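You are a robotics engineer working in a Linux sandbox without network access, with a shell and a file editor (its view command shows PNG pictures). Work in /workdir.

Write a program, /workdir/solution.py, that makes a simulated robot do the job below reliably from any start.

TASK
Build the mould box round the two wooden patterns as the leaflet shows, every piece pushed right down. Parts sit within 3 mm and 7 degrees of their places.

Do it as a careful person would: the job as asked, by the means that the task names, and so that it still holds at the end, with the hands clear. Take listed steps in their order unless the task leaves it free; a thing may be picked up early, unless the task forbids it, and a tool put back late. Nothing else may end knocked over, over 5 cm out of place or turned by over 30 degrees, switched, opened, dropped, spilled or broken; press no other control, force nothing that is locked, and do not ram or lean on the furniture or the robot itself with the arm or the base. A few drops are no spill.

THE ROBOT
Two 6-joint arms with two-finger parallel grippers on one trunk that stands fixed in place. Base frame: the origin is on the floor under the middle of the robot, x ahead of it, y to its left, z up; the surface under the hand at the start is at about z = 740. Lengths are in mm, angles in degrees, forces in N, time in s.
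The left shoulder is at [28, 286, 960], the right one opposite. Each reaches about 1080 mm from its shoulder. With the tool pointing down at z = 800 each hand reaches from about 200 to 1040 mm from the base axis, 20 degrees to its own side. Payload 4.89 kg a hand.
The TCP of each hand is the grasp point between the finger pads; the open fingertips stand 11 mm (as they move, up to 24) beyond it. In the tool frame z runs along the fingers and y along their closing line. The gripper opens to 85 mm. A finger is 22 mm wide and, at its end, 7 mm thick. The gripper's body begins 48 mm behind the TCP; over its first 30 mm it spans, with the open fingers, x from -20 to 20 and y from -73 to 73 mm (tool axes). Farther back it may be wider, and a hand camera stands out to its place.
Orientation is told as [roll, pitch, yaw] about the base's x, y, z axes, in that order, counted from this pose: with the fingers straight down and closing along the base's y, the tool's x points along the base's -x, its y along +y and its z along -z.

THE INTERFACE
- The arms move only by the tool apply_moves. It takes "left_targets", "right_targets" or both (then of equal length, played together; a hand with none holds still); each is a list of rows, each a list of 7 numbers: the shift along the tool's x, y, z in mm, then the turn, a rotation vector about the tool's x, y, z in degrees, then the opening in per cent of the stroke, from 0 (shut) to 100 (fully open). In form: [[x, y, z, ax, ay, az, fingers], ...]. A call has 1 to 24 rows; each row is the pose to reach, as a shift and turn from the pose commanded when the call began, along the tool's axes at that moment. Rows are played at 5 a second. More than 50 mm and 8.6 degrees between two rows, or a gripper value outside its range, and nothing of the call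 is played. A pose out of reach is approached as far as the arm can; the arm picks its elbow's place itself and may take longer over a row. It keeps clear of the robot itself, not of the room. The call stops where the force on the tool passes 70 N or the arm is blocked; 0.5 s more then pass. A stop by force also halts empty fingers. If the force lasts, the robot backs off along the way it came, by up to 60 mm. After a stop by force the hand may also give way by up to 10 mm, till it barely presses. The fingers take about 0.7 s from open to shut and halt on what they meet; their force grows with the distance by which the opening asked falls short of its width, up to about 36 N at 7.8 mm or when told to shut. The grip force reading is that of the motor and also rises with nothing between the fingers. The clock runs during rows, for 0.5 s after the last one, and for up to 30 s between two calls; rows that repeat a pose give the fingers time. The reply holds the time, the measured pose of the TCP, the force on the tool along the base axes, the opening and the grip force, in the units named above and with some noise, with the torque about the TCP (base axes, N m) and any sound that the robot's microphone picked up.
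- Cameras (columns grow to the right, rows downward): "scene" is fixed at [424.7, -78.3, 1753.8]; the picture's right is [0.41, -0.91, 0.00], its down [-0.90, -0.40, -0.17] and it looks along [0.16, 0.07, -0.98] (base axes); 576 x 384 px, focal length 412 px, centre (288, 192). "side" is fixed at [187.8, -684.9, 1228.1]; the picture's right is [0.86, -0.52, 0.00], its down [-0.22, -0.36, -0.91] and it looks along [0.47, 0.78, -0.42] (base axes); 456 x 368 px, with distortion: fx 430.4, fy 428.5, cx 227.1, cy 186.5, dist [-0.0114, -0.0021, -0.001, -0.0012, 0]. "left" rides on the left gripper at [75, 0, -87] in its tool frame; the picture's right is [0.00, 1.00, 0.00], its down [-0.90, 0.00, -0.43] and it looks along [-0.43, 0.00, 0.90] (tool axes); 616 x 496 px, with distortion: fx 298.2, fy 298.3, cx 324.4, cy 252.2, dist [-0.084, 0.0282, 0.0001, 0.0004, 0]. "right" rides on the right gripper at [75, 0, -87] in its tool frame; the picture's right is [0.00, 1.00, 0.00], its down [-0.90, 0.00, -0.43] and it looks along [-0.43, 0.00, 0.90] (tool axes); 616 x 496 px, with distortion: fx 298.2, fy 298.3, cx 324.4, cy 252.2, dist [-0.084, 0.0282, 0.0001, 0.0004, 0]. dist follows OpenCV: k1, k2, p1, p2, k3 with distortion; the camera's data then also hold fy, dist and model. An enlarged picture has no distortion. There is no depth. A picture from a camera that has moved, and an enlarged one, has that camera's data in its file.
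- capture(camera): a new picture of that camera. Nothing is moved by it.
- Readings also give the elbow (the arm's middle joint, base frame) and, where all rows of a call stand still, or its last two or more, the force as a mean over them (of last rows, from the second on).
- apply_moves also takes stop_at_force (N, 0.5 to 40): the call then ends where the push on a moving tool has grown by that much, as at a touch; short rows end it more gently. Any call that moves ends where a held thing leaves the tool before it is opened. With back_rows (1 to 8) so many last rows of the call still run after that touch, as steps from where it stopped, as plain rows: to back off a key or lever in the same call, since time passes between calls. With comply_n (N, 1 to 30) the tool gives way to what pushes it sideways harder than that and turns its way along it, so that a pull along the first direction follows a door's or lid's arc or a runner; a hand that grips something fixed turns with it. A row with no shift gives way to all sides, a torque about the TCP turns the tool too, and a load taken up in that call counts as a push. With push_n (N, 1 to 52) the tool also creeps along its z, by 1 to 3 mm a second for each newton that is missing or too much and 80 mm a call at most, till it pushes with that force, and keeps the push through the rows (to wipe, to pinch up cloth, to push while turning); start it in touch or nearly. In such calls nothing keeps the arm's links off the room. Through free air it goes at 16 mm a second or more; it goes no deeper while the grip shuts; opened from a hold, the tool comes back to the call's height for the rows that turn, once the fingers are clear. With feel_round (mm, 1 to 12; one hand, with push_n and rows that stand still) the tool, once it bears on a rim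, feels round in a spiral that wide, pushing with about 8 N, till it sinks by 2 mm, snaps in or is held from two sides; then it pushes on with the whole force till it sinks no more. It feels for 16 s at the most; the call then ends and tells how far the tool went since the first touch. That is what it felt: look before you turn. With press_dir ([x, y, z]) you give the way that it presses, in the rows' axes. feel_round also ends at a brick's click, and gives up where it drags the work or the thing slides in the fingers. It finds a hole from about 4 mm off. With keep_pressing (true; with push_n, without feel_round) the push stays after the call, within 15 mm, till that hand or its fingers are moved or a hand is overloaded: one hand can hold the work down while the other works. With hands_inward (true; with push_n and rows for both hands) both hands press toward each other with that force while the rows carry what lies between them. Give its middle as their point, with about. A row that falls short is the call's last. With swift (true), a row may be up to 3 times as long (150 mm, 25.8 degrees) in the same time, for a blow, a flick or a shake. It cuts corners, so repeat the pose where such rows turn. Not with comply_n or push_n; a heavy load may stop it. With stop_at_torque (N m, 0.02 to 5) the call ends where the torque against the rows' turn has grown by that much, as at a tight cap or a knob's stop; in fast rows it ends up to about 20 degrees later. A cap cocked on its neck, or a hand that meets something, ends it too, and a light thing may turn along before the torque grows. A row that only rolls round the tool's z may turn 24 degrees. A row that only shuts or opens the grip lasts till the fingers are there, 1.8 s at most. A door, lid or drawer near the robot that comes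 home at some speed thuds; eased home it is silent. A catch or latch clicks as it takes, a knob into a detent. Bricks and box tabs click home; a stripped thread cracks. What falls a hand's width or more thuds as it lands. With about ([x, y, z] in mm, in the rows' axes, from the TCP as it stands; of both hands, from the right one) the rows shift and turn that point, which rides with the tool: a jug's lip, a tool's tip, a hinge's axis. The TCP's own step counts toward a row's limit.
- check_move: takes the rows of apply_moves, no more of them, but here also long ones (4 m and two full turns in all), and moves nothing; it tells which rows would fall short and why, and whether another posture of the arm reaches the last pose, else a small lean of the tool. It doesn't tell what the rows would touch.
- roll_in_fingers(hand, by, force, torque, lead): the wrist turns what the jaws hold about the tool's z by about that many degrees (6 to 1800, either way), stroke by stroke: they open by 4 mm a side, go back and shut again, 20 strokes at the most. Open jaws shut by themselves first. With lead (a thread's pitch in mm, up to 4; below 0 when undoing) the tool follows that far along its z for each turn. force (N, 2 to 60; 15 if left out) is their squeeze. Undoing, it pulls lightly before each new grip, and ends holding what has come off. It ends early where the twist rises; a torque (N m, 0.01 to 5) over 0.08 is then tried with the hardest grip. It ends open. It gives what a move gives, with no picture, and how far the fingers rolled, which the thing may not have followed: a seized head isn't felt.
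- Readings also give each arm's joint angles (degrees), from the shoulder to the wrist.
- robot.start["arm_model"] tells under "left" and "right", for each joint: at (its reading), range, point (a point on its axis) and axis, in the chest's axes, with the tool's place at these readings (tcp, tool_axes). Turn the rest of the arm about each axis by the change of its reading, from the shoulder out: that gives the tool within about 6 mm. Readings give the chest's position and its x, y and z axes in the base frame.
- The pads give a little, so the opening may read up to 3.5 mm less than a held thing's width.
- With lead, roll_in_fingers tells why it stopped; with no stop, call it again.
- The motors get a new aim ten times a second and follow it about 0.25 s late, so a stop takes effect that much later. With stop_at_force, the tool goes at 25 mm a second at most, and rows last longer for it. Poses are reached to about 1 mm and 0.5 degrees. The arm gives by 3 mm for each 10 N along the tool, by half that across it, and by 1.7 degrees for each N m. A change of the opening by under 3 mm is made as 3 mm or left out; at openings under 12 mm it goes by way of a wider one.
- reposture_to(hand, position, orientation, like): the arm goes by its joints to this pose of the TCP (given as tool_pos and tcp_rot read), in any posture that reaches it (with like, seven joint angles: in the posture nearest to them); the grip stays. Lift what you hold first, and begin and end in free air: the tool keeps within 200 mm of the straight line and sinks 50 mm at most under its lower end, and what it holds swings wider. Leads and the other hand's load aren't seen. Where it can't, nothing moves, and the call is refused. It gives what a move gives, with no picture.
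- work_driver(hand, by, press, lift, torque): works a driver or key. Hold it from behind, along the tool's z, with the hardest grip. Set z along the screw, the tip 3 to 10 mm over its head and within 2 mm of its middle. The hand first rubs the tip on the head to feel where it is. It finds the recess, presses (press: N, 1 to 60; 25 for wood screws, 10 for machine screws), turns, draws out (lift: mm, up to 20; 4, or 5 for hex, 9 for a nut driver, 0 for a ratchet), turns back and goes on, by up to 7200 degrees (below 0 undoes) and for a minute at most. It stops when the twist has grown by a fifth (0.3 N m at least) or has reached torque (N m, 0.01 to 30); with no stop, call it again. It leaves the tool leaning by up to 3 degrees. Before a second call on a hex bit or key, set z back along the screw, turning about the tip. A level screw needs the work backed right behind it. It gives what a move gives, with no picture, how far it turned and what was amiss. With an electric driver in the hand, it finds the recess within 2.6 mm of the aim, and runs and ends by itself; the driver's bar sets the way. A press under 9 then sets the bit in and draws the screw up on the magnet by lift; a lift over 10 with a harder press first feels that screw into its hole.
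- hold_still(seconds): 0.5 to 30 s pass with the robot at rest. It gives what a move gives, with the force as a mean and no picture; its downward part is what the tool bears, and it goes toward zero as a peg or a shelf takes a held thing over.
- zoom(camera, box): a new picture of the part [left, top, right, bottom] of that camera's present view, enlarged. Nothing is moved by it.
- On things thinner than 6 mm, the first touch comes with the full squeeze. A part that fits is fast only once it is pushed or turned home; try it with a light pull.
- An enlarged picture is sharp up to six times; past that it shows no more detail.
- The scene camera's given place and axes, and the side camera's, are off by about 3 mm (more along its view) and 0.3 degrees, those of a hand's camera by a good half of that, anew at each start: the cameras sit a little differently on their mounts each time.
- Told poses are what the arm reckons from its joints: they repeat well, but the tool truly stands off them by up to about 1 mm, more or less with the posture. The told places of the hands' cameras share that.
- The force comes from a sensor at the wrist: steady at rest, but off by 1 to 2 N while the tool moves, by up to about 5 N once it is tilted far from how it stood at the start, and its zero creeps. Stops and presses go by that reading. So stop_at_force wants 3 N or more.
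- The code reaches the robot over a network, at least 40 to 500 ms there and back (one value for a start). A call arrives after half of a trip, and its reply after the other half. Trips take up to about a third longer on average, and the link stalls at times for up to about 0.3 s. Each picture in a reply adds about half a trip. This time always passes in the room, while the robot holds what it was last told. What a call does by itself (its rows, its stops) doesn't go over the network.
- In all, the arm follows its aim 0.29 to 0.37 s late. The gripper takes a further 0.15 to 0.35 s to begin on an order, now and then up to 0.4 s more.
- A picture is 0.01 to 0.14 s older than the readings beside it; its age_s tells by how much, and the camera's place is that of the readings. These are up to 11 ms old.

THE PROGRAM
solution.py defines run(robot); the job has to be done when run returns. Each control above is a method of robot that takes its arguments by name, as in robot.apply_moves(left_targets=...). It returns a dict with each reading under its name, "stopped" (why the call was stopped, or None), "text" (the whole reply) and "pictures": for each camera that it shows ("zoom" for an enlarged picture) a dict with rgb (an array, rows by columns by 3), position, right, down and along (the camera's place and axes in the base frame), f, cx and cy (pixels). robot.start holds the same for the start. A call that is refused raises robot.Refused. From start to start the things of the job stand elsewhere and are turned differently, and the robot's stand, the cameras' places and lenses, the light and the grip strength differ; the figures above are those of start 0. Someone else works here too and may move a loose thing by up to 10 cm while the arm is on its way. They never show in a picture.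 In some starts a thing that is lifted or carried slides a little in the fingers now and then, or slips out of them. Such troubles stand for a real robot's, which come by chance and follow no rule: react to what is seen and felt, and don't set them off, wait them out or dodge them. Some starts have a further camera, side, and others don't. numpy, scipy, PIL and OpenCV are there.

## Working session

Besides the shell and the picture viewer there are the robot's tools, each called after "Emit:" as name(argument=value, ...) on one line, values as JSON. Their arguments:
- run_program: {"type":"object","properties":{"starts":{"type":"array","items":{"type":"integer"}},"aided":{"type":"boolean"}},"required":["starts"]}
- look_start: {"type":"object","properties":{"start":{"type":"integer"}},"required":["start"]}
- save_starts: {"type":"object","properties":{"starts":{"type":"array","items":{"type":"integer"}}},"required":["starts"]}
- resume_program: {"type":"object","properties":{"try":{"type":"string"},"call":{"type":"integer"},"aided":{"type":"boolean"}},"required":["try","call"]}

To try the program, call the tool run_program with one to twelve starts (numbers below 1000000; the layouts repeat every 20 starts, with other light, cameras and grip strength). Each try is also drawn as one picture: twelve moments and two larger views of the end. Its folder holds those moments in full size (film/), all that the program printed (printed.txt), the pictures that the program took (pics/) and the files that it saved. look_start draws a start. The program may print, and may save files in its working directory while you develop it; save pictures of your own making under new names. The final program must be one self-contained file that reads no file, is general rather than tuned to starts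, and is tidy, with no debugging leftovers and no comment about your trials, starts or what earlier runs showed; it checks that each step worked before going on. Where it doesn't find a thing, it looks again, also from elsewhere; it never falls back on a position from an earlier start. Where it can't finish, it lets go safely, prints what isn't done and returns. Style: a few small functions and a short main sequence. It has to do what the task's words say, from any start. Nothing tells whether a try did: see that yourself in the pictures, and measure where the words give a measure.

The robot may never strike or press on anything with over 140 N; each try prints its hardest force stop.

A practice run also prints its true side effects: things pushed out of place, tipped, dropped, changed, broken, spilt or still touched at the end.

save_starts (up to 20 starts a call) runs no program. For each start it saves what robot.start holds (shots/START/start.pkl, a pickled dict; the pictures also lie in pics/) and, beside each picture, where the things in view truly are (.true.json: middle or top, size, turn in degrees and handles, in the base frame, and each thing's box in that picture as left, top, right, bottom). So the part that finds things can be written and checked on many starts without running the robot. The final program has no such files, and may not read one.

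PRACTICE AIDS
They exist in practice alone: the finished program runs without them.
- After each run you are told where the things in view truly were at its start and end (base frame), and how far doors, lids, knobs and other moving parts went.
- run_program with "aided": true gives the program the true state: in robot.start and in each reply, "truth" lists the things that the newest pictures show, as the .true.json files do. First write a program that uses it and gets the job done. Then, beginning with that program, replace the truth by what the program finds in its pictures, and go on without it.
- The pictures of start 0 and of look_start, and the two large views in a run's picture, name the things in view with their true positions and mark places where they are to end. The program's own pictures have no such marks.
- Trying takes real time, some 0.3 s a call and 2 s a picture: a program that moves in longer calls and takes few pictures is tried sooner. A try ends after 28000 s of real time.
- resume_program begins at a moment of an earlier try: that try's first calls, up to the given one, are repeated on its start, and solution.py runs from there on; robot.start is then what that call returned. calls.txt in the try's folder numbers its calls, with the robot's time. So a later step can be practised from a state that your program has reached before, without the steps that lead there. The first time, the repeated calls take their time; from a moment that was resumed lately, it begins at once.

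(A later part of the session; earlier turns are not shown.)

View /tmp/a.png

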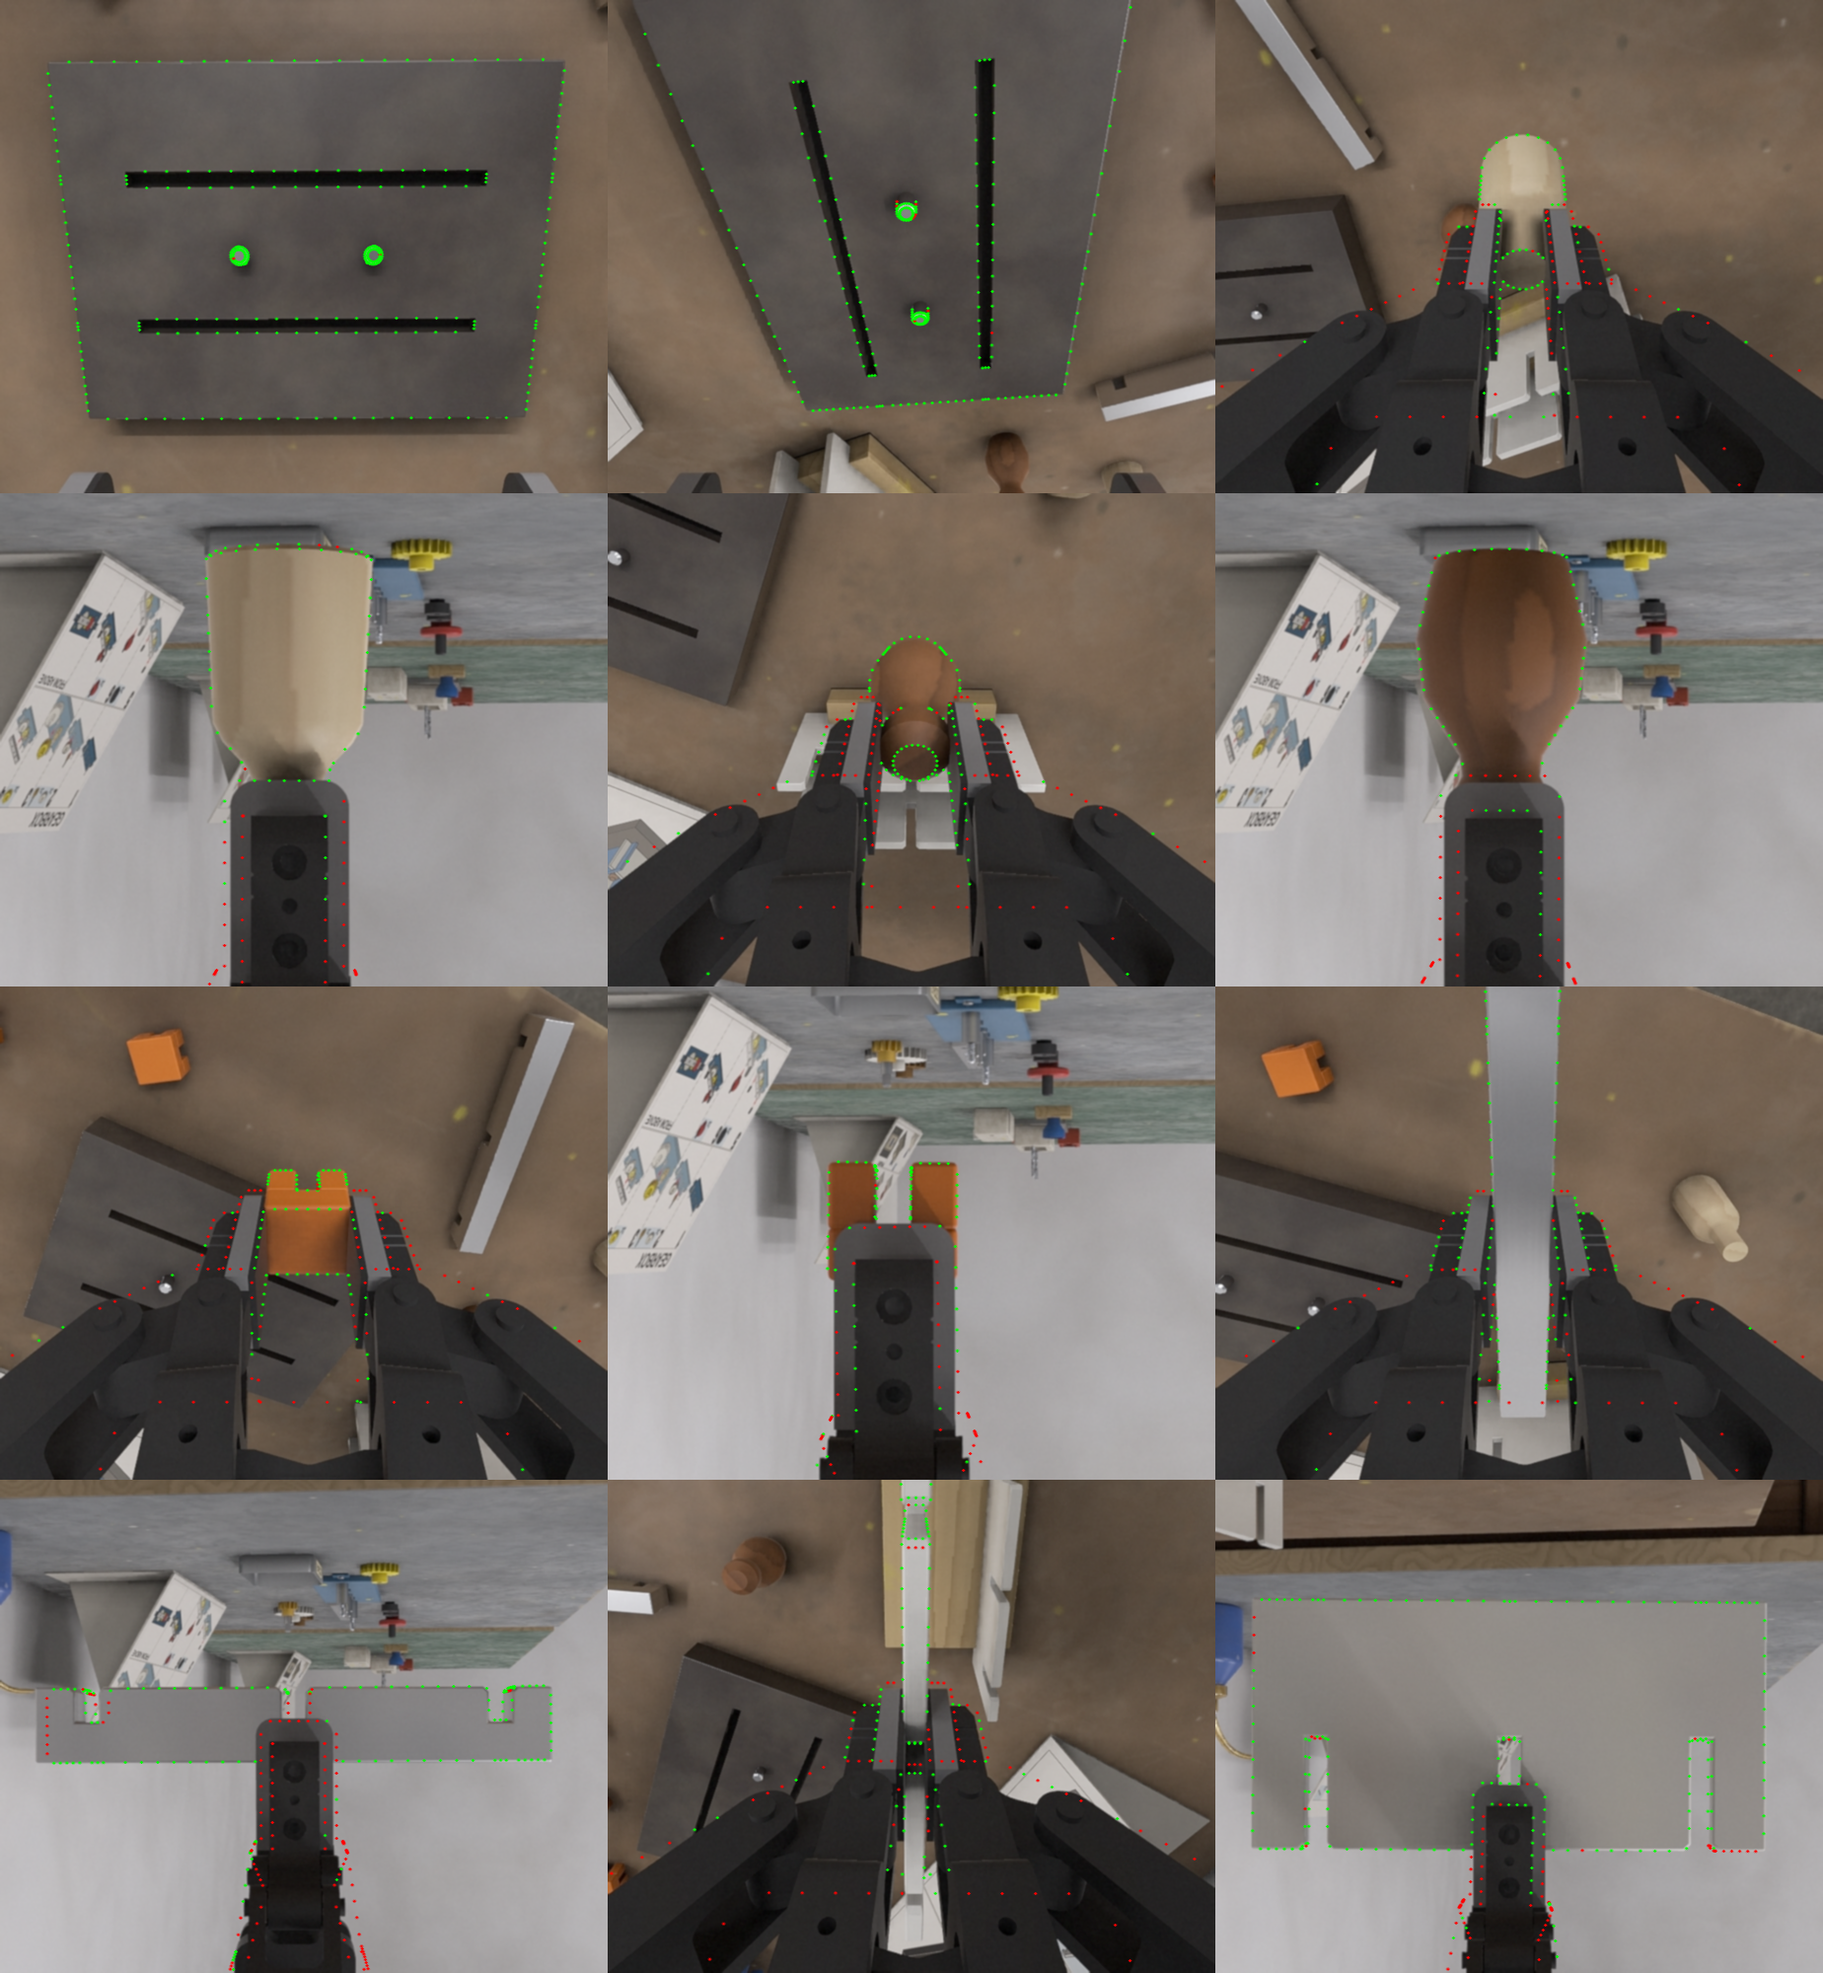

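```bash
cd /workdir; ls -la . dev runs shots | head -80; cat dev/vision.py
```

```text
.:
total 36
drwxr-xr-x  7 agent agent 4096 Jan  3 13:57 .
drwxr-xr-x 22 root  root  4096 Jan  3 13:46 ..
drwxr-xr-x  2 agent agent 4096 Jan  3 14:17 dev
-rw-r--r--  1 agent agent  715 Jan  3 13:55 mont.py
drwxr-xr-x  2 agent agent 4096 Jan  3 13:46 pics
drwxr-xr-x 10 agent agent 4096 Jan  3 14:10 runs
drwxr-xr-x 22 agent agent 4096 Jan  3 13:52 shots
-rw-r--r--  1 agent agent 3580 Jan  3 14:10 solution.py
drwxr-xr-x  3 agent agent 4096 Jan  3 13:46 start0

dev:
total 40
drwxr-xr-x 2 agent agent  4096 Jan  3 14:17 .
drwxr-xr-x 7 agent agent  4096 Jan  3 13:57 ..
-rw-r--r-- 1 agent agent  2261 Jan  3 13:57 basic.py
-rw-r--r-- 1 agent agent   570 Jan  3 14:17 dbg.py
-rw-r--r-- 1 agent agent  2881 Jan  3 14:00 meas.py
-rw-r--r-- 1 agent agent 17100 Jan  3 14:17 vision.py

runs:
total 40
drwxr-xr-x 10 agent agent 4096 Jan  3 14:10 .
drwxr-xr-x  7 agent agent 4096 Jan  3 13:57 ..
drwxr-xr-x  4 agent agent 4096 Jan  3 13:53 002_start0
drwxr-xr-x  4 agent agent 4096 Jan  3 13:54 003_start0
drwxr-xr-x  3 agent agent 4096 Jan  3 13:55 004_start1
drwxr-xr-x  4 agent agent 4096 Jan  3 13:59 005_start0
drwxr-xr-x  4 agent agent 4096 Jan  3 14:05 006_start0
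drwxr-xr-x  4 agent agent 4096 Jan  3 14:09 007_start0
drwxr-xr-x  4 agent agent 4096 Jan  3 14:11 008_start0
drwxr-xr-x  4 agent agent 4096 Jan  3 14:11 008_start5

shots:
total 88
drwxr-xr-x 22 agent agent 4096 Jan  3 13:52 .
drwxr-xr-x  7 agent agent 4096 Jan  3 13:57 ..
drwxr-xr-x  3 agent agent 4096 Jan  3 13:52 0
drwxr-xr-x  3 agent agent 4096 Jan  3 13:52 1
drwxr-xr-x  3 agent agent 4096 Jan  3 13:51 10
drwxr-xr-x  3 agent agent 4096 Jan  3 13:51 11
drwxr-xr-x  3 agent agent 4096 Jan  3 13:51 12
drwxr-xr-x  3 agent agent 4096 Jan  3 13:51 13
drwxr-xr-x  3 agent agent 4096 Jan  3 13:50 14
drwxr-xr-x  3 agent agent 4096 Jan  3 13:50 15
drwxr-xr-x  3 agent agent 4096 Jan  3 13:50 16
drwxr-xr-x  3 agent agent 4096 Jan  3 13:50 17
drwxr-xr-x  3 agent agent 4096 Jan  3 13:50 18
drwxr-xr-x  3 agent agent 4096 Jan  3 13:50 19
drwxr-xr-x  3 agent agent 4096 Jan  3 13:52 2
drwxr-xr-x  3 agent agent 4096 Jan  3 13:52 3
drwxr-xr-x  3 agent agent 4096 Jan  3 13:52 4
drwxr-xr-x  3 agent agent 4096 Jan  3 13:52 5
drwxr-xr-x  3 agent agent 4096 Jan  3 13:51 6
drwxr-xr-x  3 agent agent 4096 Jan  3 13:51 7
drwxr-xr-x  3 agent agent 4096 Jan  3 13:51 8
drwxr-xr-x  3 agent agent 4096 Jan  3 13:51 9
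"""Builds the mould box of the leaflet: patterns, long walls, cross walls, bar, corner locks.

Things are found by their colour and measured by fitting their edges to the pictures. One hand
works while the other hand's camera watches from the side. Lengths are in mm, angles in degrees.
"""
from functools import reduce
from itertools import product

import cv2
import numpy as np
from scipy.spatial import ConvexHull
from scipy.spatial.transform import Rotation


# ---------------------------------------------------------------- poses

def pose(shift=(0, 0, 0), turn=(0, 0, 0)):
    """A 4 x 4 pose from a shift and a rotation vector."""
    matrix = np.eye(4)
    matrix[:3, :3] = Rotation.from_rotvec(turn, degrees=True).as_matrix()
    matrix[:3, 3] = shift
    return matrix


def flat(x=0, y=0, z=0, yaw=0):
    return pose((x, y, z), (0, 0, yaw))


def between(start, end):
    """Shift and rotation vector from one pose to another, in the first one's axes."""
    step = np.linalg.inv(start) @ end
    return np.r_[step[:3, 3], Rotation.from_matrix(step[:3, :3]).as_rotvec(degrees=True)]


def transform(matrix, points):
    return points @ matrix[:3, :3].T + matrix[:3, 3]


def unit(vectors):
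    return vectors / (np.linalg.norm(vectors, axis=-1, keepdims=True) + 1e-12)


def dot(a, b):
    return (a * b).sum(-1, keepdims=True)


def grid(*axes):
    return np.array(list(product(*axes)), float)


# ---------------------------------------------------------------- shapes

class Shape:
    """A union of convex solids, with sample points along its edges."""

    def __init__(self, solids, bevel=0.0):
        hulls = [ConvexHull(solid) for solid in solids]
        self.planes = [np.unique(hull.equations.round(6), axis=0) for hull in hulls]
        self.corners, self.bevel = np.vstack(solids), bevel
        samples = np.array([sample for hull in hulls for sample in self.edge_samples(hull)])
        points, first, second = samples.transpose(1, 0, 2)
        bare = [self.distance(points + 0.05 * a - 0.3 * unit(b - dot(a, b) * a)) > 0
                for a, b in ((first, second), (second, first))]
        self.points, self.first, self.second = samples[bare[0] & bare[1]].transpose(1, 0, 2)

    @staticmethod
    def edge_samples(hull):
        """Yields a point on an edge and the normals of its two faces, the upper one first."""
        for face, corner in product(range(len(hull.simplices)), range(3)):
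            other = hull.neighbors[face, corner]
            normals = sorted(hull.equations[[face, other], :3], key=lambda normal: -normal[2])
            if face < other and normals[0] @ normals[1] < 0.9999:
                a, b = hull.points[np.delete(hull.simplices[face], corner)]
                length = np.linalg.norm(b - a)
                count = 1 if length < 4.5 else int(1.5 * np.sqrt(length))
                for k in range(count):
                    yield a + (b - a) * (k + 1) / (count + 1), *normals

    def distance(self, points):
        """How far each point lies outside, at least; below zero inside."""
        return np.min([(points @ p[:, :3].T + p[:, 3]).max(1) for p in self.planes], axis=0)

    def hides(self, points, eye, margin):
        """Which points the shape, grown by margin, hides from the eye."""
        hidden = np.zeros(len(points), bool)
        for planes in self.planes:
            at_eye = planes[:, :3] @ eye + planes[:, 3] - margin
            if at_eye.max() > 0:
                at_point = points @ planes[:, :3].T + planes[:, 3] - margin
                cross = at_point / (at_point - at_eye + 1e-9)
                enter = np.where(at_point > 0, np.where(at_eye > 0, 2, cross), 0).max(1)
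                hidden |= enter < np.where(at_eye > 0, cross, 1).min(1)
        return hidden


def comb(length, thickness, height, slots, depth, chamfer, slots_up):
    """The solids of a plate with slots cut in from its top or its foot."""
    sides = (-thickness / 2, thickness / 2)
    stops = [-length / 2, *(x + side * SLOT / 2 for x in slots for side in (-1, 1)), length / 2]
    solids = [grid(span, sides, (0, height - depth)) for span in zip(stops[1:-1:2], stops[2::2])]
    for span in zip(stops[::2], stops[1::2]):
        tip = [x if abs(x) == length / 2 else x + way * chamfer for x, way in zip(span, (1, -1))]
        solids.append(np.vstack([grid(span, sides, (0, height - chamfer)), grid(tip, sides, [height])]))
    return solids if slots_up else [solid * (1, 1, -1) + (0, 0, height) for solid in solids]


def turned(*profiles, x=0):
    """The solids of a turned thing, from convex runs of (radius, height)."""
    angles = np.radians(np.arange(0, 360, 15))
    return [np.array([(x + r * np.cos(a), r * np.sin(a), z) for r, z in profile for a in angles])
            for profile in profiles]


def base_solids():
    solids = [grid((-110, 110), (-29.6, 29.6), (0, BASE_TOP))]
    for side in (-1, 1):
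        groove = (side * 29.6, side * 36.4)
        solids += [grid((-110, 110), (side * 36.4, side * 80), (0, BASE_TOP)),
                   grid((-80.4, 80.4), groove, (0, BASE_TOP - 8)),
                   grid((80.4, 110), groove, (0, BASE_TOP)), grid((-110, -80.4), groove, (0, BASE_TOP)),
                   *turned([(4, BASE_TOP), (4, 34.7), (2.8, 36)], x=30 * side)]
    return solids


def gripper_shape(gap):
    """The hand in its tool frame, with the fingers gap apart."""
    y, tip = gap / 2, np.interp(gap, (24, 34, 51, 85), (TIP, 23.5, 21, 11))
    finger = [grid((-11, 11), (y, y + 7), (tip - 38, tip)),
              grid((-7.5, 7.5), (y, y + 14), (tip - 44, tip - 6.5)),
              np.vstack([grid((-14, 14), (y, y + 14), [tip - 38]), grid((-9, 9), [y + 33], [tip - 46]),
                         grid((-20, 20), (6, 66 + y / 5), (-66, -90))])]
    return Shape(finger + [solid * (1, -1, 1) for solid in finger] + [
        grid((-20, 20), (-25, 25), (-48, -90)), grid((-56, 38), (-42, 42), (-72, -150)),
        grid((38, 102), (-18, 18), (-74, -120)), grid((-60, 60), (-60, 60), (-150, -300))])


SLOT, BASE_TOP, TIP = 6.8, 26, 24
SHAPES = {
    'base': Shape(base_solids(), 0.2),
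    'bottle': Shape(turned([(15, 0), (16, 1), (14.5, 32.5), (12.5, 35.7), (9.5, 38.5)],
                           [(9.5, 38.5), (6.8, 43.5)], [(6.8, 43.5), (6.8, 60)])),
    'skittle': Shape(turned([(13, 0), (16.5, 15.5), (15, 27.5), (8, 38)], [(8, 38), (7.6, 42)],
                            [(7.6, 42), (10.4, 47.5), (10.4, 55), (6, 60)])),
    'long wall': Shape(comb(160, 6, 78, (-60, 0, 60), 35, 1.6, True), 0.5),
    'cross wall': Shape(comb(100, 6, 70, (-33, 33), 35.5, 1.5, False), 0.5),
    'bar': Shape(comb(150, 16, 22, (-60, 0, 60), 10, 1.2, False), 0.3),
    'lock': Shape([grid((-12, 12), (-12, 12), (12, 22))]
                  + [grid((3.4 * x, 12 * x), (3.4 * y, 12 * y), (0, 12)) for x, y in grid((-1, 1), (-1, 1))], 0.8),
    'long rack': Shape([grid((-60, 60), (-45, 45), (0, 22))]),
    'cross rack': Shape([grid((-70, 70), (-26, 26), (0, 22))]),
    'leaflet': Shape([np.vstack([grid((-210, 210), (0, 193), [0]), grid((-210, 210), [150], [263])])]),
}

# Colour as logarithms relative to the table's: least and most of brightness, red / green, blue / green.
GREY, WOOD = ((0.3, -0.3, 0.11), (2, -0.12, 0.4)), ((-0.9, -0.14, -0.3), (0.4, -0.02, -0.03))
COLOURS = {
    'base': ((-2.5, -0.25, 0.08), (-0.05, -0.06, 0.3)),
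    'bottle': ((0.2, -0.14, -0.14), (1.5, 0.02, 0.09)),
    'skittle': ((-1.5, 0.13, -0.42), (0.2, 0.38, -0.07)),
    'cross wall': ((-2, -2, 0.42), (1, -0.33, 2)),
    'lock': ((-1.2, 0.33, -2), (1, 2, -0.42)),
    'long wall': GREY, 'bar': GREY, 'leaflet': GREY, 'long rack': WOOD, 'cross rack': WOOD,
}


class Link:
    """One pose in a chain of poses. Fitting changes it in place."""

    def __init__(self, matrix):
        self.matrix = matrix


class Chain:
    """Something that stands at the product of its links."""

    def __init__(self, *links):
        self.links = [link if isinstance(link, Link) else Link(link) for link in links]

    @property
    def pose(self):
        return reduce(np.matmul, [link.matrix for link in self.links])


class Body(Chain):
    def __init__(self, kind, *links, shape=None):
        super().__init__(*links)
        self.kind, self.shape = kind, shape or SHAPES[kind]

    def local(self, points):
        return transform(np.linalg.inv(self.pose), points)

    @property
    def corners(self):
        return transform(self.pose, self.shape.corners)


def clearance(body, others):
    """The least gap between a body and the others."""
    pairs = [pair for other in others for pair in ((body, other), (other, body))]
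    return min([a.shape.distance(a.local(transform(b.pose, b.shape.points))).min() for a, b in pairs],
               default=np.inf)


# ---------------------------------------------------------------- pictures

def camera_pose(picture):
    axes = np.column_stack([picture['right'], picture['down'], picture['along']])
    return pose(picture['position'], Rotation.from_matrix(axes).as_rotvec(degrees=True))


class View(Chain):
    """A picture with its camera. Its first link is the told pose of the camera."""

    def __init__(self, picture, *links, table=None):
        super().__init__(camera_pose(picture), *links)
        self.image = cv2.GaussianBlur(picture['rgb'].astype(np.float32), (0, 0), 0.8) + 2
        self.f, self.centre = picture['f'], np.array([picture['cx'], picture['cy']]) - 0.5
        self.size = np.array(self.image.shape[1::-1])
        self.table = table

    def project(self, points):
        local = transform(np.linalg.inv(self.pose), points)
        return self.centre + self.f * local[..., :2] / np.maximum(local[..., 2:], 1)

    def onto(self, pixels, height):
        """Where the rays through these pixels meet a level plane."""
        rays = np.c_[(pixels - self.centre) / self.f, np.ones(len(pixels))] @ self.pose[:3, :3].T
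        return self.pose[:3, 3] + rays * (height - self.pose[2, 3]) / np.minimum(rays[:, 2:], -1e-3)

    def shows(self, pixels):
        return ((pixels > 2) & (pixels < self.size - 3)).all(-1)

    def at(self, image, pixels):
        u, v = np.clip(np.rint(pixels), 0, self.size - 1).astype(int).T
        return image[v, u]

    def mask(self, kind):
        """The pixels that have this kind's colour."""
        red, green, blue = np.log(self.image / self.table).transpose(2, 0, 1)
        colour = np.dstack([green, red - green, blue - green])
        return cv2.inRange(colour, *COLOURS[kind]) // 255

    def cover(self, bodies):
        """The pixels that these bodies take up."""
        covered = np.zeros(self.image.shape[:2], np.uint8)
        for body in bodies:
            cv2.fillConvexPoly(covered, cv2.convexHull(self.project(body.corners).astype(np.int32)), 1)
        return cv2.dilate(covered, np.ones((5, 5)))


def outline(view, body, blockers=()):
    """The edge points of a body that a view shows, and the outward direction across each."""
    shape, eye = body.shape, body.local(view.pose[:3, 3])
    first, second, rays = shape.first, shape.second, unit(eye - shape.points)
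    faces = np.c_[dot(first, rays), dot(second, rays)]
    rim = faces.prod(1, keepdims=True) < 0
    keep = rim[:, 0] | (faces.min(1) > 0.03) & (dot(first, second)[:, 0] < 0.75)
    across = unit(np.cross(np.cross(first, second), rays))
    across *= np.sign(dot(across, np.where(rim, first + second, second - first)))
    outward = np.where(rim, across, unit(first + second))
    points = shape.points + shape.bevel * (outward - (first + second) / (1 + dot(first, second)))
    keep[keep] = ~shape.hides(shape.points[keep], eye, -0.02)
    points, across = transform(body.pose, points[keep]), across[keep] @ body.pose[:3, :3].T
    keep = view.shows(view.project(points))
    for other in blockers:
        if other is not body:
            keep[keep] = ~other.shape.hides(other.local(points[keep]), other.local(view.pose[:3, 3]), 1.0)
    return points[keep], across[keep]


def edge_offsets(view, points, across, reach):
    """How far across each point the picture has its edge, how well that is known, and if it has one."""
    pixels = view.project(points)
    way = view.project(points + across) - pixels
    scale = np.linalg.norm(way, axis=1)
    way, reach = way / scale[:, None], np.maximum(reach * scale, 1.5)[:, None]
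    steps = np.arange(-np.ceil(reach.max()) - 2, np.ceil(reach.max()) + 2.1, 0.5)
    line = pixels[:, None] + steps[:, None] * way[:, None]
    strip = [(line + side * way[:, None, ::-1] * (1, -1)).astype(np.float32) for side in (-1.5, 0, 1.5)]
    colours = np.mean([cv2.remap(view.image, part, None, cv2.INTER_CUBIC, borderMode=cv2.BORDER_REPLICATE)
                       for part in strip], axis=0)
    slope = np.linalg.norm(colours[:, 2:] - colours[:, :-2], axis=2)
    before, here, after, steps = slope[:, :-2], slope[:, 1:-1], slope[:, 2:], steps[2:-2]
    peaks = (here >= before) & (here > after) & (here > EDGE_STEP) & (abs(steps) <= reach)
    best = np.arange(len(points)), np.argmax(peaks * np.sqrt(here) * np.exp(-(steps / reach) ** 2), axis=1)
    bend = np.minimum(before[best] - 2 * here[best] + after[best], -1e-6)
    offsets = steps[best[1]] + 0.25 * (before[best] - after[best]) / bend
    return offsets / scale, np.hypot(0.15, 0.35 / scale), peaks[best]


EDGE_STEP = 2.5


def leverage(points, across, chain, free):
    """How the points move across their edges with each free link of a chain."""
    effect, frame = np.zeros((len(points), len(free), 6)), np.eye(4)
    for link in chain.links:
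        frame = frame @ link.matrix
        if link in free:
            way = across @ frame[:3, :3]
            arm = transform(np.linalg.inv(frame), points)
            effect[:, list(free).index(link)] = np.c_[way, np.radians(np.cross(arm, way))]
    return effect.reshape(len(points), 6 * len(free))


def fit(views, bodies, free, reaches, blockers=()):
    """Moves the free links, each within its six slacks, till the bodies' edges lie on those seen."""
    stiffness = 1 / np.maximum(np.concatenate(list(free.values())), 1e-3) ** 2
    moved = np.zeros(len(stiffness))
    for reach in reaches:
        rows = [np.zeros((0, 2 + len(moved)))]
        for view, body in product(views, bodies):
            points, across = outline(view, body, [*bodies, *blockers])
            if len(points):
                offsets, noise, found = edge_offsets(view, points, across, reach)
                effect = leverage(points, across, body, free) - leverage(points, across, view, free)
                rows.append(np.c_[offsets, noise, effect][found])
        rows = np.vstack(rows)
        offsets, noise, effect, step = rows[:, 0], rows[:, 1], rows[:, 2:], 0 * moved
        for _ in range(8):
            weights = (1 + ((offsets - effect @ step) / np.maximum(reach / 3, 1.5 * noise)) ** 2) ** -2 / noise ** 2
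            step = np.linalg.solve(effect.T @ (effect * weights[:, None]) + np.diag(stiffness),
                                   effect.T @ (weights * offsets) - stiffness * moved)
        moved += step
        for link, change in zip(free, step.reshape(-1, 6)):
            link.matrix = link.matrix @ pose(change[:3], change[3:])


def support(view, body, blockers=()):
    """The share of a body's edge points at which the picture has an edge."""
    points, across = outline(view, body, blockers)
    if len(points) < 8:
        return 0.0
    offsets, noise, found = edge_offsets(view, points, across, 1.0)
    return np.mean(found & (abs(offsets) < 3 * noise))


def edge_maps(view, kind, spread):
    """For 16 outward directions: how much the surroundings of each pixel look like this kind's edge."""
    slopes = [[cv2.Sobel(image, cv2.CV_32F, dx, 1 - dx) / 8 for dx in (1, 0)]
              for image in (view.image, cv2.GaussianBlur(view.mask(kind).astype(np.float32), (0, 0), 1.2))]
    disc = cv2.getStructuringElement(cv2.MORPH_ELLIPSE, (2 * int(spread / 2) + 1,) * 2)
    maps = []
    for angle in np.radians(np.arange(16) * 22.5):
        c, s = np.float32(np.cos(angle)), np.float32(np.sin(angle))
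        (du, dv), (mu, mv) = slopes
        plain = (abs(c * du + s * dv) - 1.5 * abs(c * dv - s * du)).max(2) / (2 * EDGE_STEP)
        coloured = (-c * mu - s * mv - 1.5 * abs(c * mv - s * mu)) / 0.15
        both = sum(cv2.dilate(np.clip(part, 0, 1), disc) for part in (plain, coloured)) / 2
        maps.append(cv2.GaussianBlur(both, (0, 0), max(spread / 3, 0.5)))
    return np.array(maps)


def rate(view, maps, body, shifts, blockers):
    """How well the body's edges match the maps after each of the shifts."""
    points, across = outline(view, body, blockers)
    every = max(1, len(points) // 100)
    points, across = points[::every], across[::every]
    way = view.project(points + across) - view.project(points)
    bins = np.rint(np.arctan2(way[:, 1], way[:, 0]) / np.radians(22.5)).astype(int) % 16
    pixels = view.project(points + shifts[:, None])
    u, v = np.clip(np.rint(pixels), 0, view.size - 1).astype(int).transpose(2, 0, 1)
    return (maps[bins, v, u] * view.shows(pixels)).sum(1) / max(len(points), 20)
```

```bash
cd /workdir; cat dev/dbg.py; echo ------; cat dev/basic.py; echo ------; cat solution.py; echo -----; cat mont.py
```

```text
def overlay(view, bodies, blockers=(), k=1):
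    m=cv2.resize(cv2.cvtColor(np.clip(255*((view.image-2).clip(0)/255)**.75,0,255).astype('u1'),cv2.COLOR_RGB2BGR),None,fx=k,fy=k,interpolation=cv2.INTER_CUBIC)
    for b in bodies:
        p,a=outline(view,b,[*bodies,*blockers])
        if not len(p): continue
        off,noise,found=edge_offsets(view,p,a,1.0); ok=found&(abs(off)<3*noise)
        for (u,v),g in zip(view.project(p),ok):
            cv2.circle(m,(int(((u+.5)*k-.5)*16),int(((v+.5)*k-.5)*16)),14,(0,255,0) if g else (0,0,255),-1,cv2.LINE_AA,4)
    return m
------
import numpy as np, cv2, pickle
from scipy.spatial.transform import Rotation as Rot
R0=np.diag([-1.,1,-1])
def Rm(rpy): return Rot.from_euler('xyz',rpy,degrees=True).as_matrix()@R0
class B:
    def __init__(s,robot):
        s.robot=robot; r=robot.start; s.log=[]
        s.st={h:(np.array(r[h+'_tool_pos']),Rm(r[h+'_tcp_rot'])) for h in('left','right')}
        s.g={'left':100,'right':100}
    def go(s,h,p,R,g=None,hold=1,step=40,**kw):
        g=s.g[h] if g is None else g; s.g[h]=g
        p0,Ra=s.st[h]; p=np.array(p,float)
        d=Ra.T@(p-p0); rv=Rot.from_matrix(Ra.T@R).as_rotvec(degrees=True)
        n=int(max(1,np.ceil(np.linalg.norm(d)/step),np.ceil(np.linalg.norm(rv)/8)))
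        rows=[[*(d*k/n),*(rv*k/n),g] for k in range(1,n+1)]
        rows+=[rows[-1]]*min(hold,24-n)
        rows=[[float(x) for x in r] for r in rows]
        r=s.robot.apply_moves(**{h+'_targets':rows},**kw); s.st[h]=(p,R); s.last=r
        print(h,np.round(p,1),r['stopped'],r[h+'_tool_pos'],r[h+'_tcp_rot'],r[h+'_wrist_force'],r[h+'_ft_torque'],r[h+'_finger_gap'],r[h+'_gripper_force'])
        return r
    def shot(s,cam,p,w,tag):
        c=s.robot.capture(camera=cam)['pictures'][cam] if w is None else None
        if c is None:
            tp,R=s.st[cam]
            pos=tp+R@[75,0,-87]; c=dict(position=pos,right=R@[0,1,0],down=R@[-.9034,0,-.4288],along=R@[-.4288,0,.9034],f=298.2,cx=324.4,cy=252.2)
            H,W=496,616
            d=np.array(p,float)-c['position']; z=d@c['along']
            u=c['cx']+c['f']*(d@c['right'])/z; v=c['cy']+c['f']*(d@c['down'])/z
            hw=min(W/2,max(W/12,w/2*c['f']/z)); hh=hw*H/W
            u=np.clip(u,hw,W-hw); v=np.clip(v,hh,H-hh)
            r=s.robot.zoom(camera=cam,box=[float(u-hw),float(v-hh),float(u+hw),float(v+hh)])
            c=r['pictures']['zoom']
        c['tag']=tag; c['cam']=cam; c['read']={k:v for k,v in s.last.items() if k not in('pictures','text')}
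        s.log.append(c)
    def view(s,h,p,yaw,tilt,dist,w,tag,g=None):
        R=Rot.from_euler('z',yaw,degrees=True).as_matrix()@Rot.from_euler('y',-tilt,degrees=True).as_matrix()@R0
        al=R@[-.2,0,.98]
        s.go(h,np.array(p)-dist*al-R@[75,0,-87],R,g,hold=3)
        s.shot(h,p,w,tag)
    def save(s,n): pickle.dump(s.log,open(n,'wb'))
------
import numpy as np, cv2, pickle
from scipy.spatial.transform import Rotation as Rot
R0=np.diag([-1.,1,-1])
def Rm(rpy): return Rot.from_euler('xyz',rpy,degrees=True).as_matrix()@R0
class B:
    def __init__(s,robot):
        s.robot=robot; r=robot.start; s.log=[]
        s.st={h:(np.array(r[h+'_tool_pos']),Rm(r[h+'_tcp_rot'])) for h in('left','right')}
        s.g={'left':100,'right':100}
    def go(s,h,p,R,g=None,hold=1,step=40,**kw):
        g=s.g[h] if g is None else g; s.g[h]=g
        p0,Ra=s.st[h]; p=np.array(p,float)
        d=Ra.T@(p-p0); rv=Rot.from_matrix(Ra.T@R).as_rotvec(degrees=True)
        n=int(max(1,np.ceil(np.linalg.norm(d)/step),np.ceil(np.linalg.norm(rv)/8)))
        rows=[[*(d*k/n),*(rv*k/n),g] for k in range(1,n+1)]
        rows+=[rows[-1]]*min(hold,24-n)
        rows=[[float(x) for x in r] for r in rows]
        r=s.robot.apply_moves(**{h+'_targets':rows},**kw); s.st[h]=(p,R); s.last=r
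        print(h,np.round(p,1),r['stopped'],r[h+'_tool_pos'],r[h+'_tcp_rot'],r[h+'_wrist_force'],r[h+'_ft_torque'],r[h+'_finger_gap'],r[h+'_gripper_force'])
        return r
    def shot(s,cam,p,w,tag):
        c=s.robot.capture(camera=cam)['pictures'][cam] if w is None else None
        if c is None:
            tp,R=s.st[cam]
            pos=tp+R@[75,0,-87]; c=dict(position=pos,right=R@[0,1,0],down=R@[-.9034,0,-.4288],along=R@[-.4288,0,.9034],f=298.2,cx=324.4,cy=252.2)
            H,W=496,616
            d=np.array(p,float)-c['position']; z=d@c['along']
            u=c['cx']+c['f']*(d@c['right'])/z; v=c['cy']+c['f']*(d@c['down'])/z
            hw=min(W/2,max(W/12,w/2*c['f']/z)); hh=hw*H/W
            u=np.clip(u,hw,W-hw); v=np.clip(v,hh,H-hh)
            r=s.robot.zoom(camera=cam,box=[float(u-hw),float(v-hh),float(u+hw),float(v+hh)])
            c=r['pictures']['zoom']
        c['tag']=tag; c['cam']=cam; c['read']={k:v for k,v in s.last.items() if k not in('pictures','text')}
        s.log.append(c)
    def view(s,h,p,yaw,tilt,dist,w,tag,g=None):
        R=Rot.from_euler('z',yaw,degrees=True).as_matrix()@Rot.from_euler('y',-tilt,degrees=True).as_matrix()@R0
        al=R@[-.2,0,.98]
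        s.go(h,np.array(p)-dist*al-R@[75,0,-87],R,g,hold=3)
        s.shot(h,p,w,tag)
    def save(s,n): pickle.dump(s.log,open(n,'wb'))
def run(robot):
    b=B(robot)
    b.go('left',[640,27,850],R0,0,hold=3)
    cur=np.eye(4); cur[:3,:3]=R0; cur[:3,3]=[640,27,850]
    def P(v):
        m=np.eye(4); m[:3,:3]=Rm(v[3:]); m[:3,3]=np.array([640,27,850])+v[:3]; return m
    def seq(vs,tag='',**kw):
        nonlocal cur
        rows=[]
        for v in vs:
            d=np.linalg.inv(cur)@P(np.array(v,float)); rows.append([float(x) for x in (*d[:3,3],*Rot.from_matrix(d[:3,:3]).as_rotvec(degrees=True),0)])
        r=robot.apply_moves(left_targets=rows,**kw); cur=P(np.array(vs[-1],float))
        e=np.r_[np.array(r['left_tool_pos'])-cur[:3,3],np.array(r['left_tcp_rot'])-vs[-1][3:]]
        print(tag,np.round(vs[-1],2),'err',np.round(e,2)); return r
    rng=np.random.default_rng(0)
    for name,off,mid in (('A',[3,3,3,1.2,1.2,1.2],[1,1,0]),('B',[3,3,3,1.2,1.2,1.2],[1,1,.66,.33,.1,0,0]),('C',[8,8,8,3,3,3],[1,1,.5,0,0]),('D',[2,2,0,1,1,1],[1,-1,.6,-.6,.3,-.3,0,0])):
        for k in range(6):
            t=np.r_[rng.uniform(-.6,.6,3),rng.uniform(-.3,.3,3)]
            seq([t+np.array(off)*m for m in mid],name)
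        seq([t],' hold'); seq([t]*15,' hold')
        for k in range(3):
            t=t+[0,0,-2,0,0,0]; seq([t+[0,0,1,0,0,0],t],' down')
        t=t+[0,0,-6,0,0,0]; seq([t+[0,0,k,0,0,0] for k in (5,4,3,2,1,0)],' down',stop_at_force=5)
-----
import cv2,sys,numpy as np,glob
def mont(files,out,cols=3,w=None):
    m=[cv2.imread(x) if isinstance(x,str) else x for x in files]
    if w: m=[cv2.resize(a,(w,int(a.shape[0]*w/a.shape[1])),interpolation=cv2.INTER_AREA) for a in m]
    H=max(a.shape[0] for a in m);W=max(a.shape[1] for a in m)
    rows=-(-len(m)//cols); o=np.zeros((rows*H,cols*W,3),np.uint8)
    for i,a in enumerate(m):
        o[i//cols*H:i//cols*H+a.shape[0],i%cols*W:i%cols*W+a.shape[1]]=a
        if isinstance(files[i],str): cv2.putText(o,files[i].split('/')[-1][:-4],(i%cols*W+4,i//cols*H+14),0,.45,(0,255,255),1)
    cv2.imwrite(out,o)
if __name__=='__main__':
    mont(sys.argv[4:],sys.argv[1],int(sys.argv[2]),int(sys.argv[3]) or None)
```

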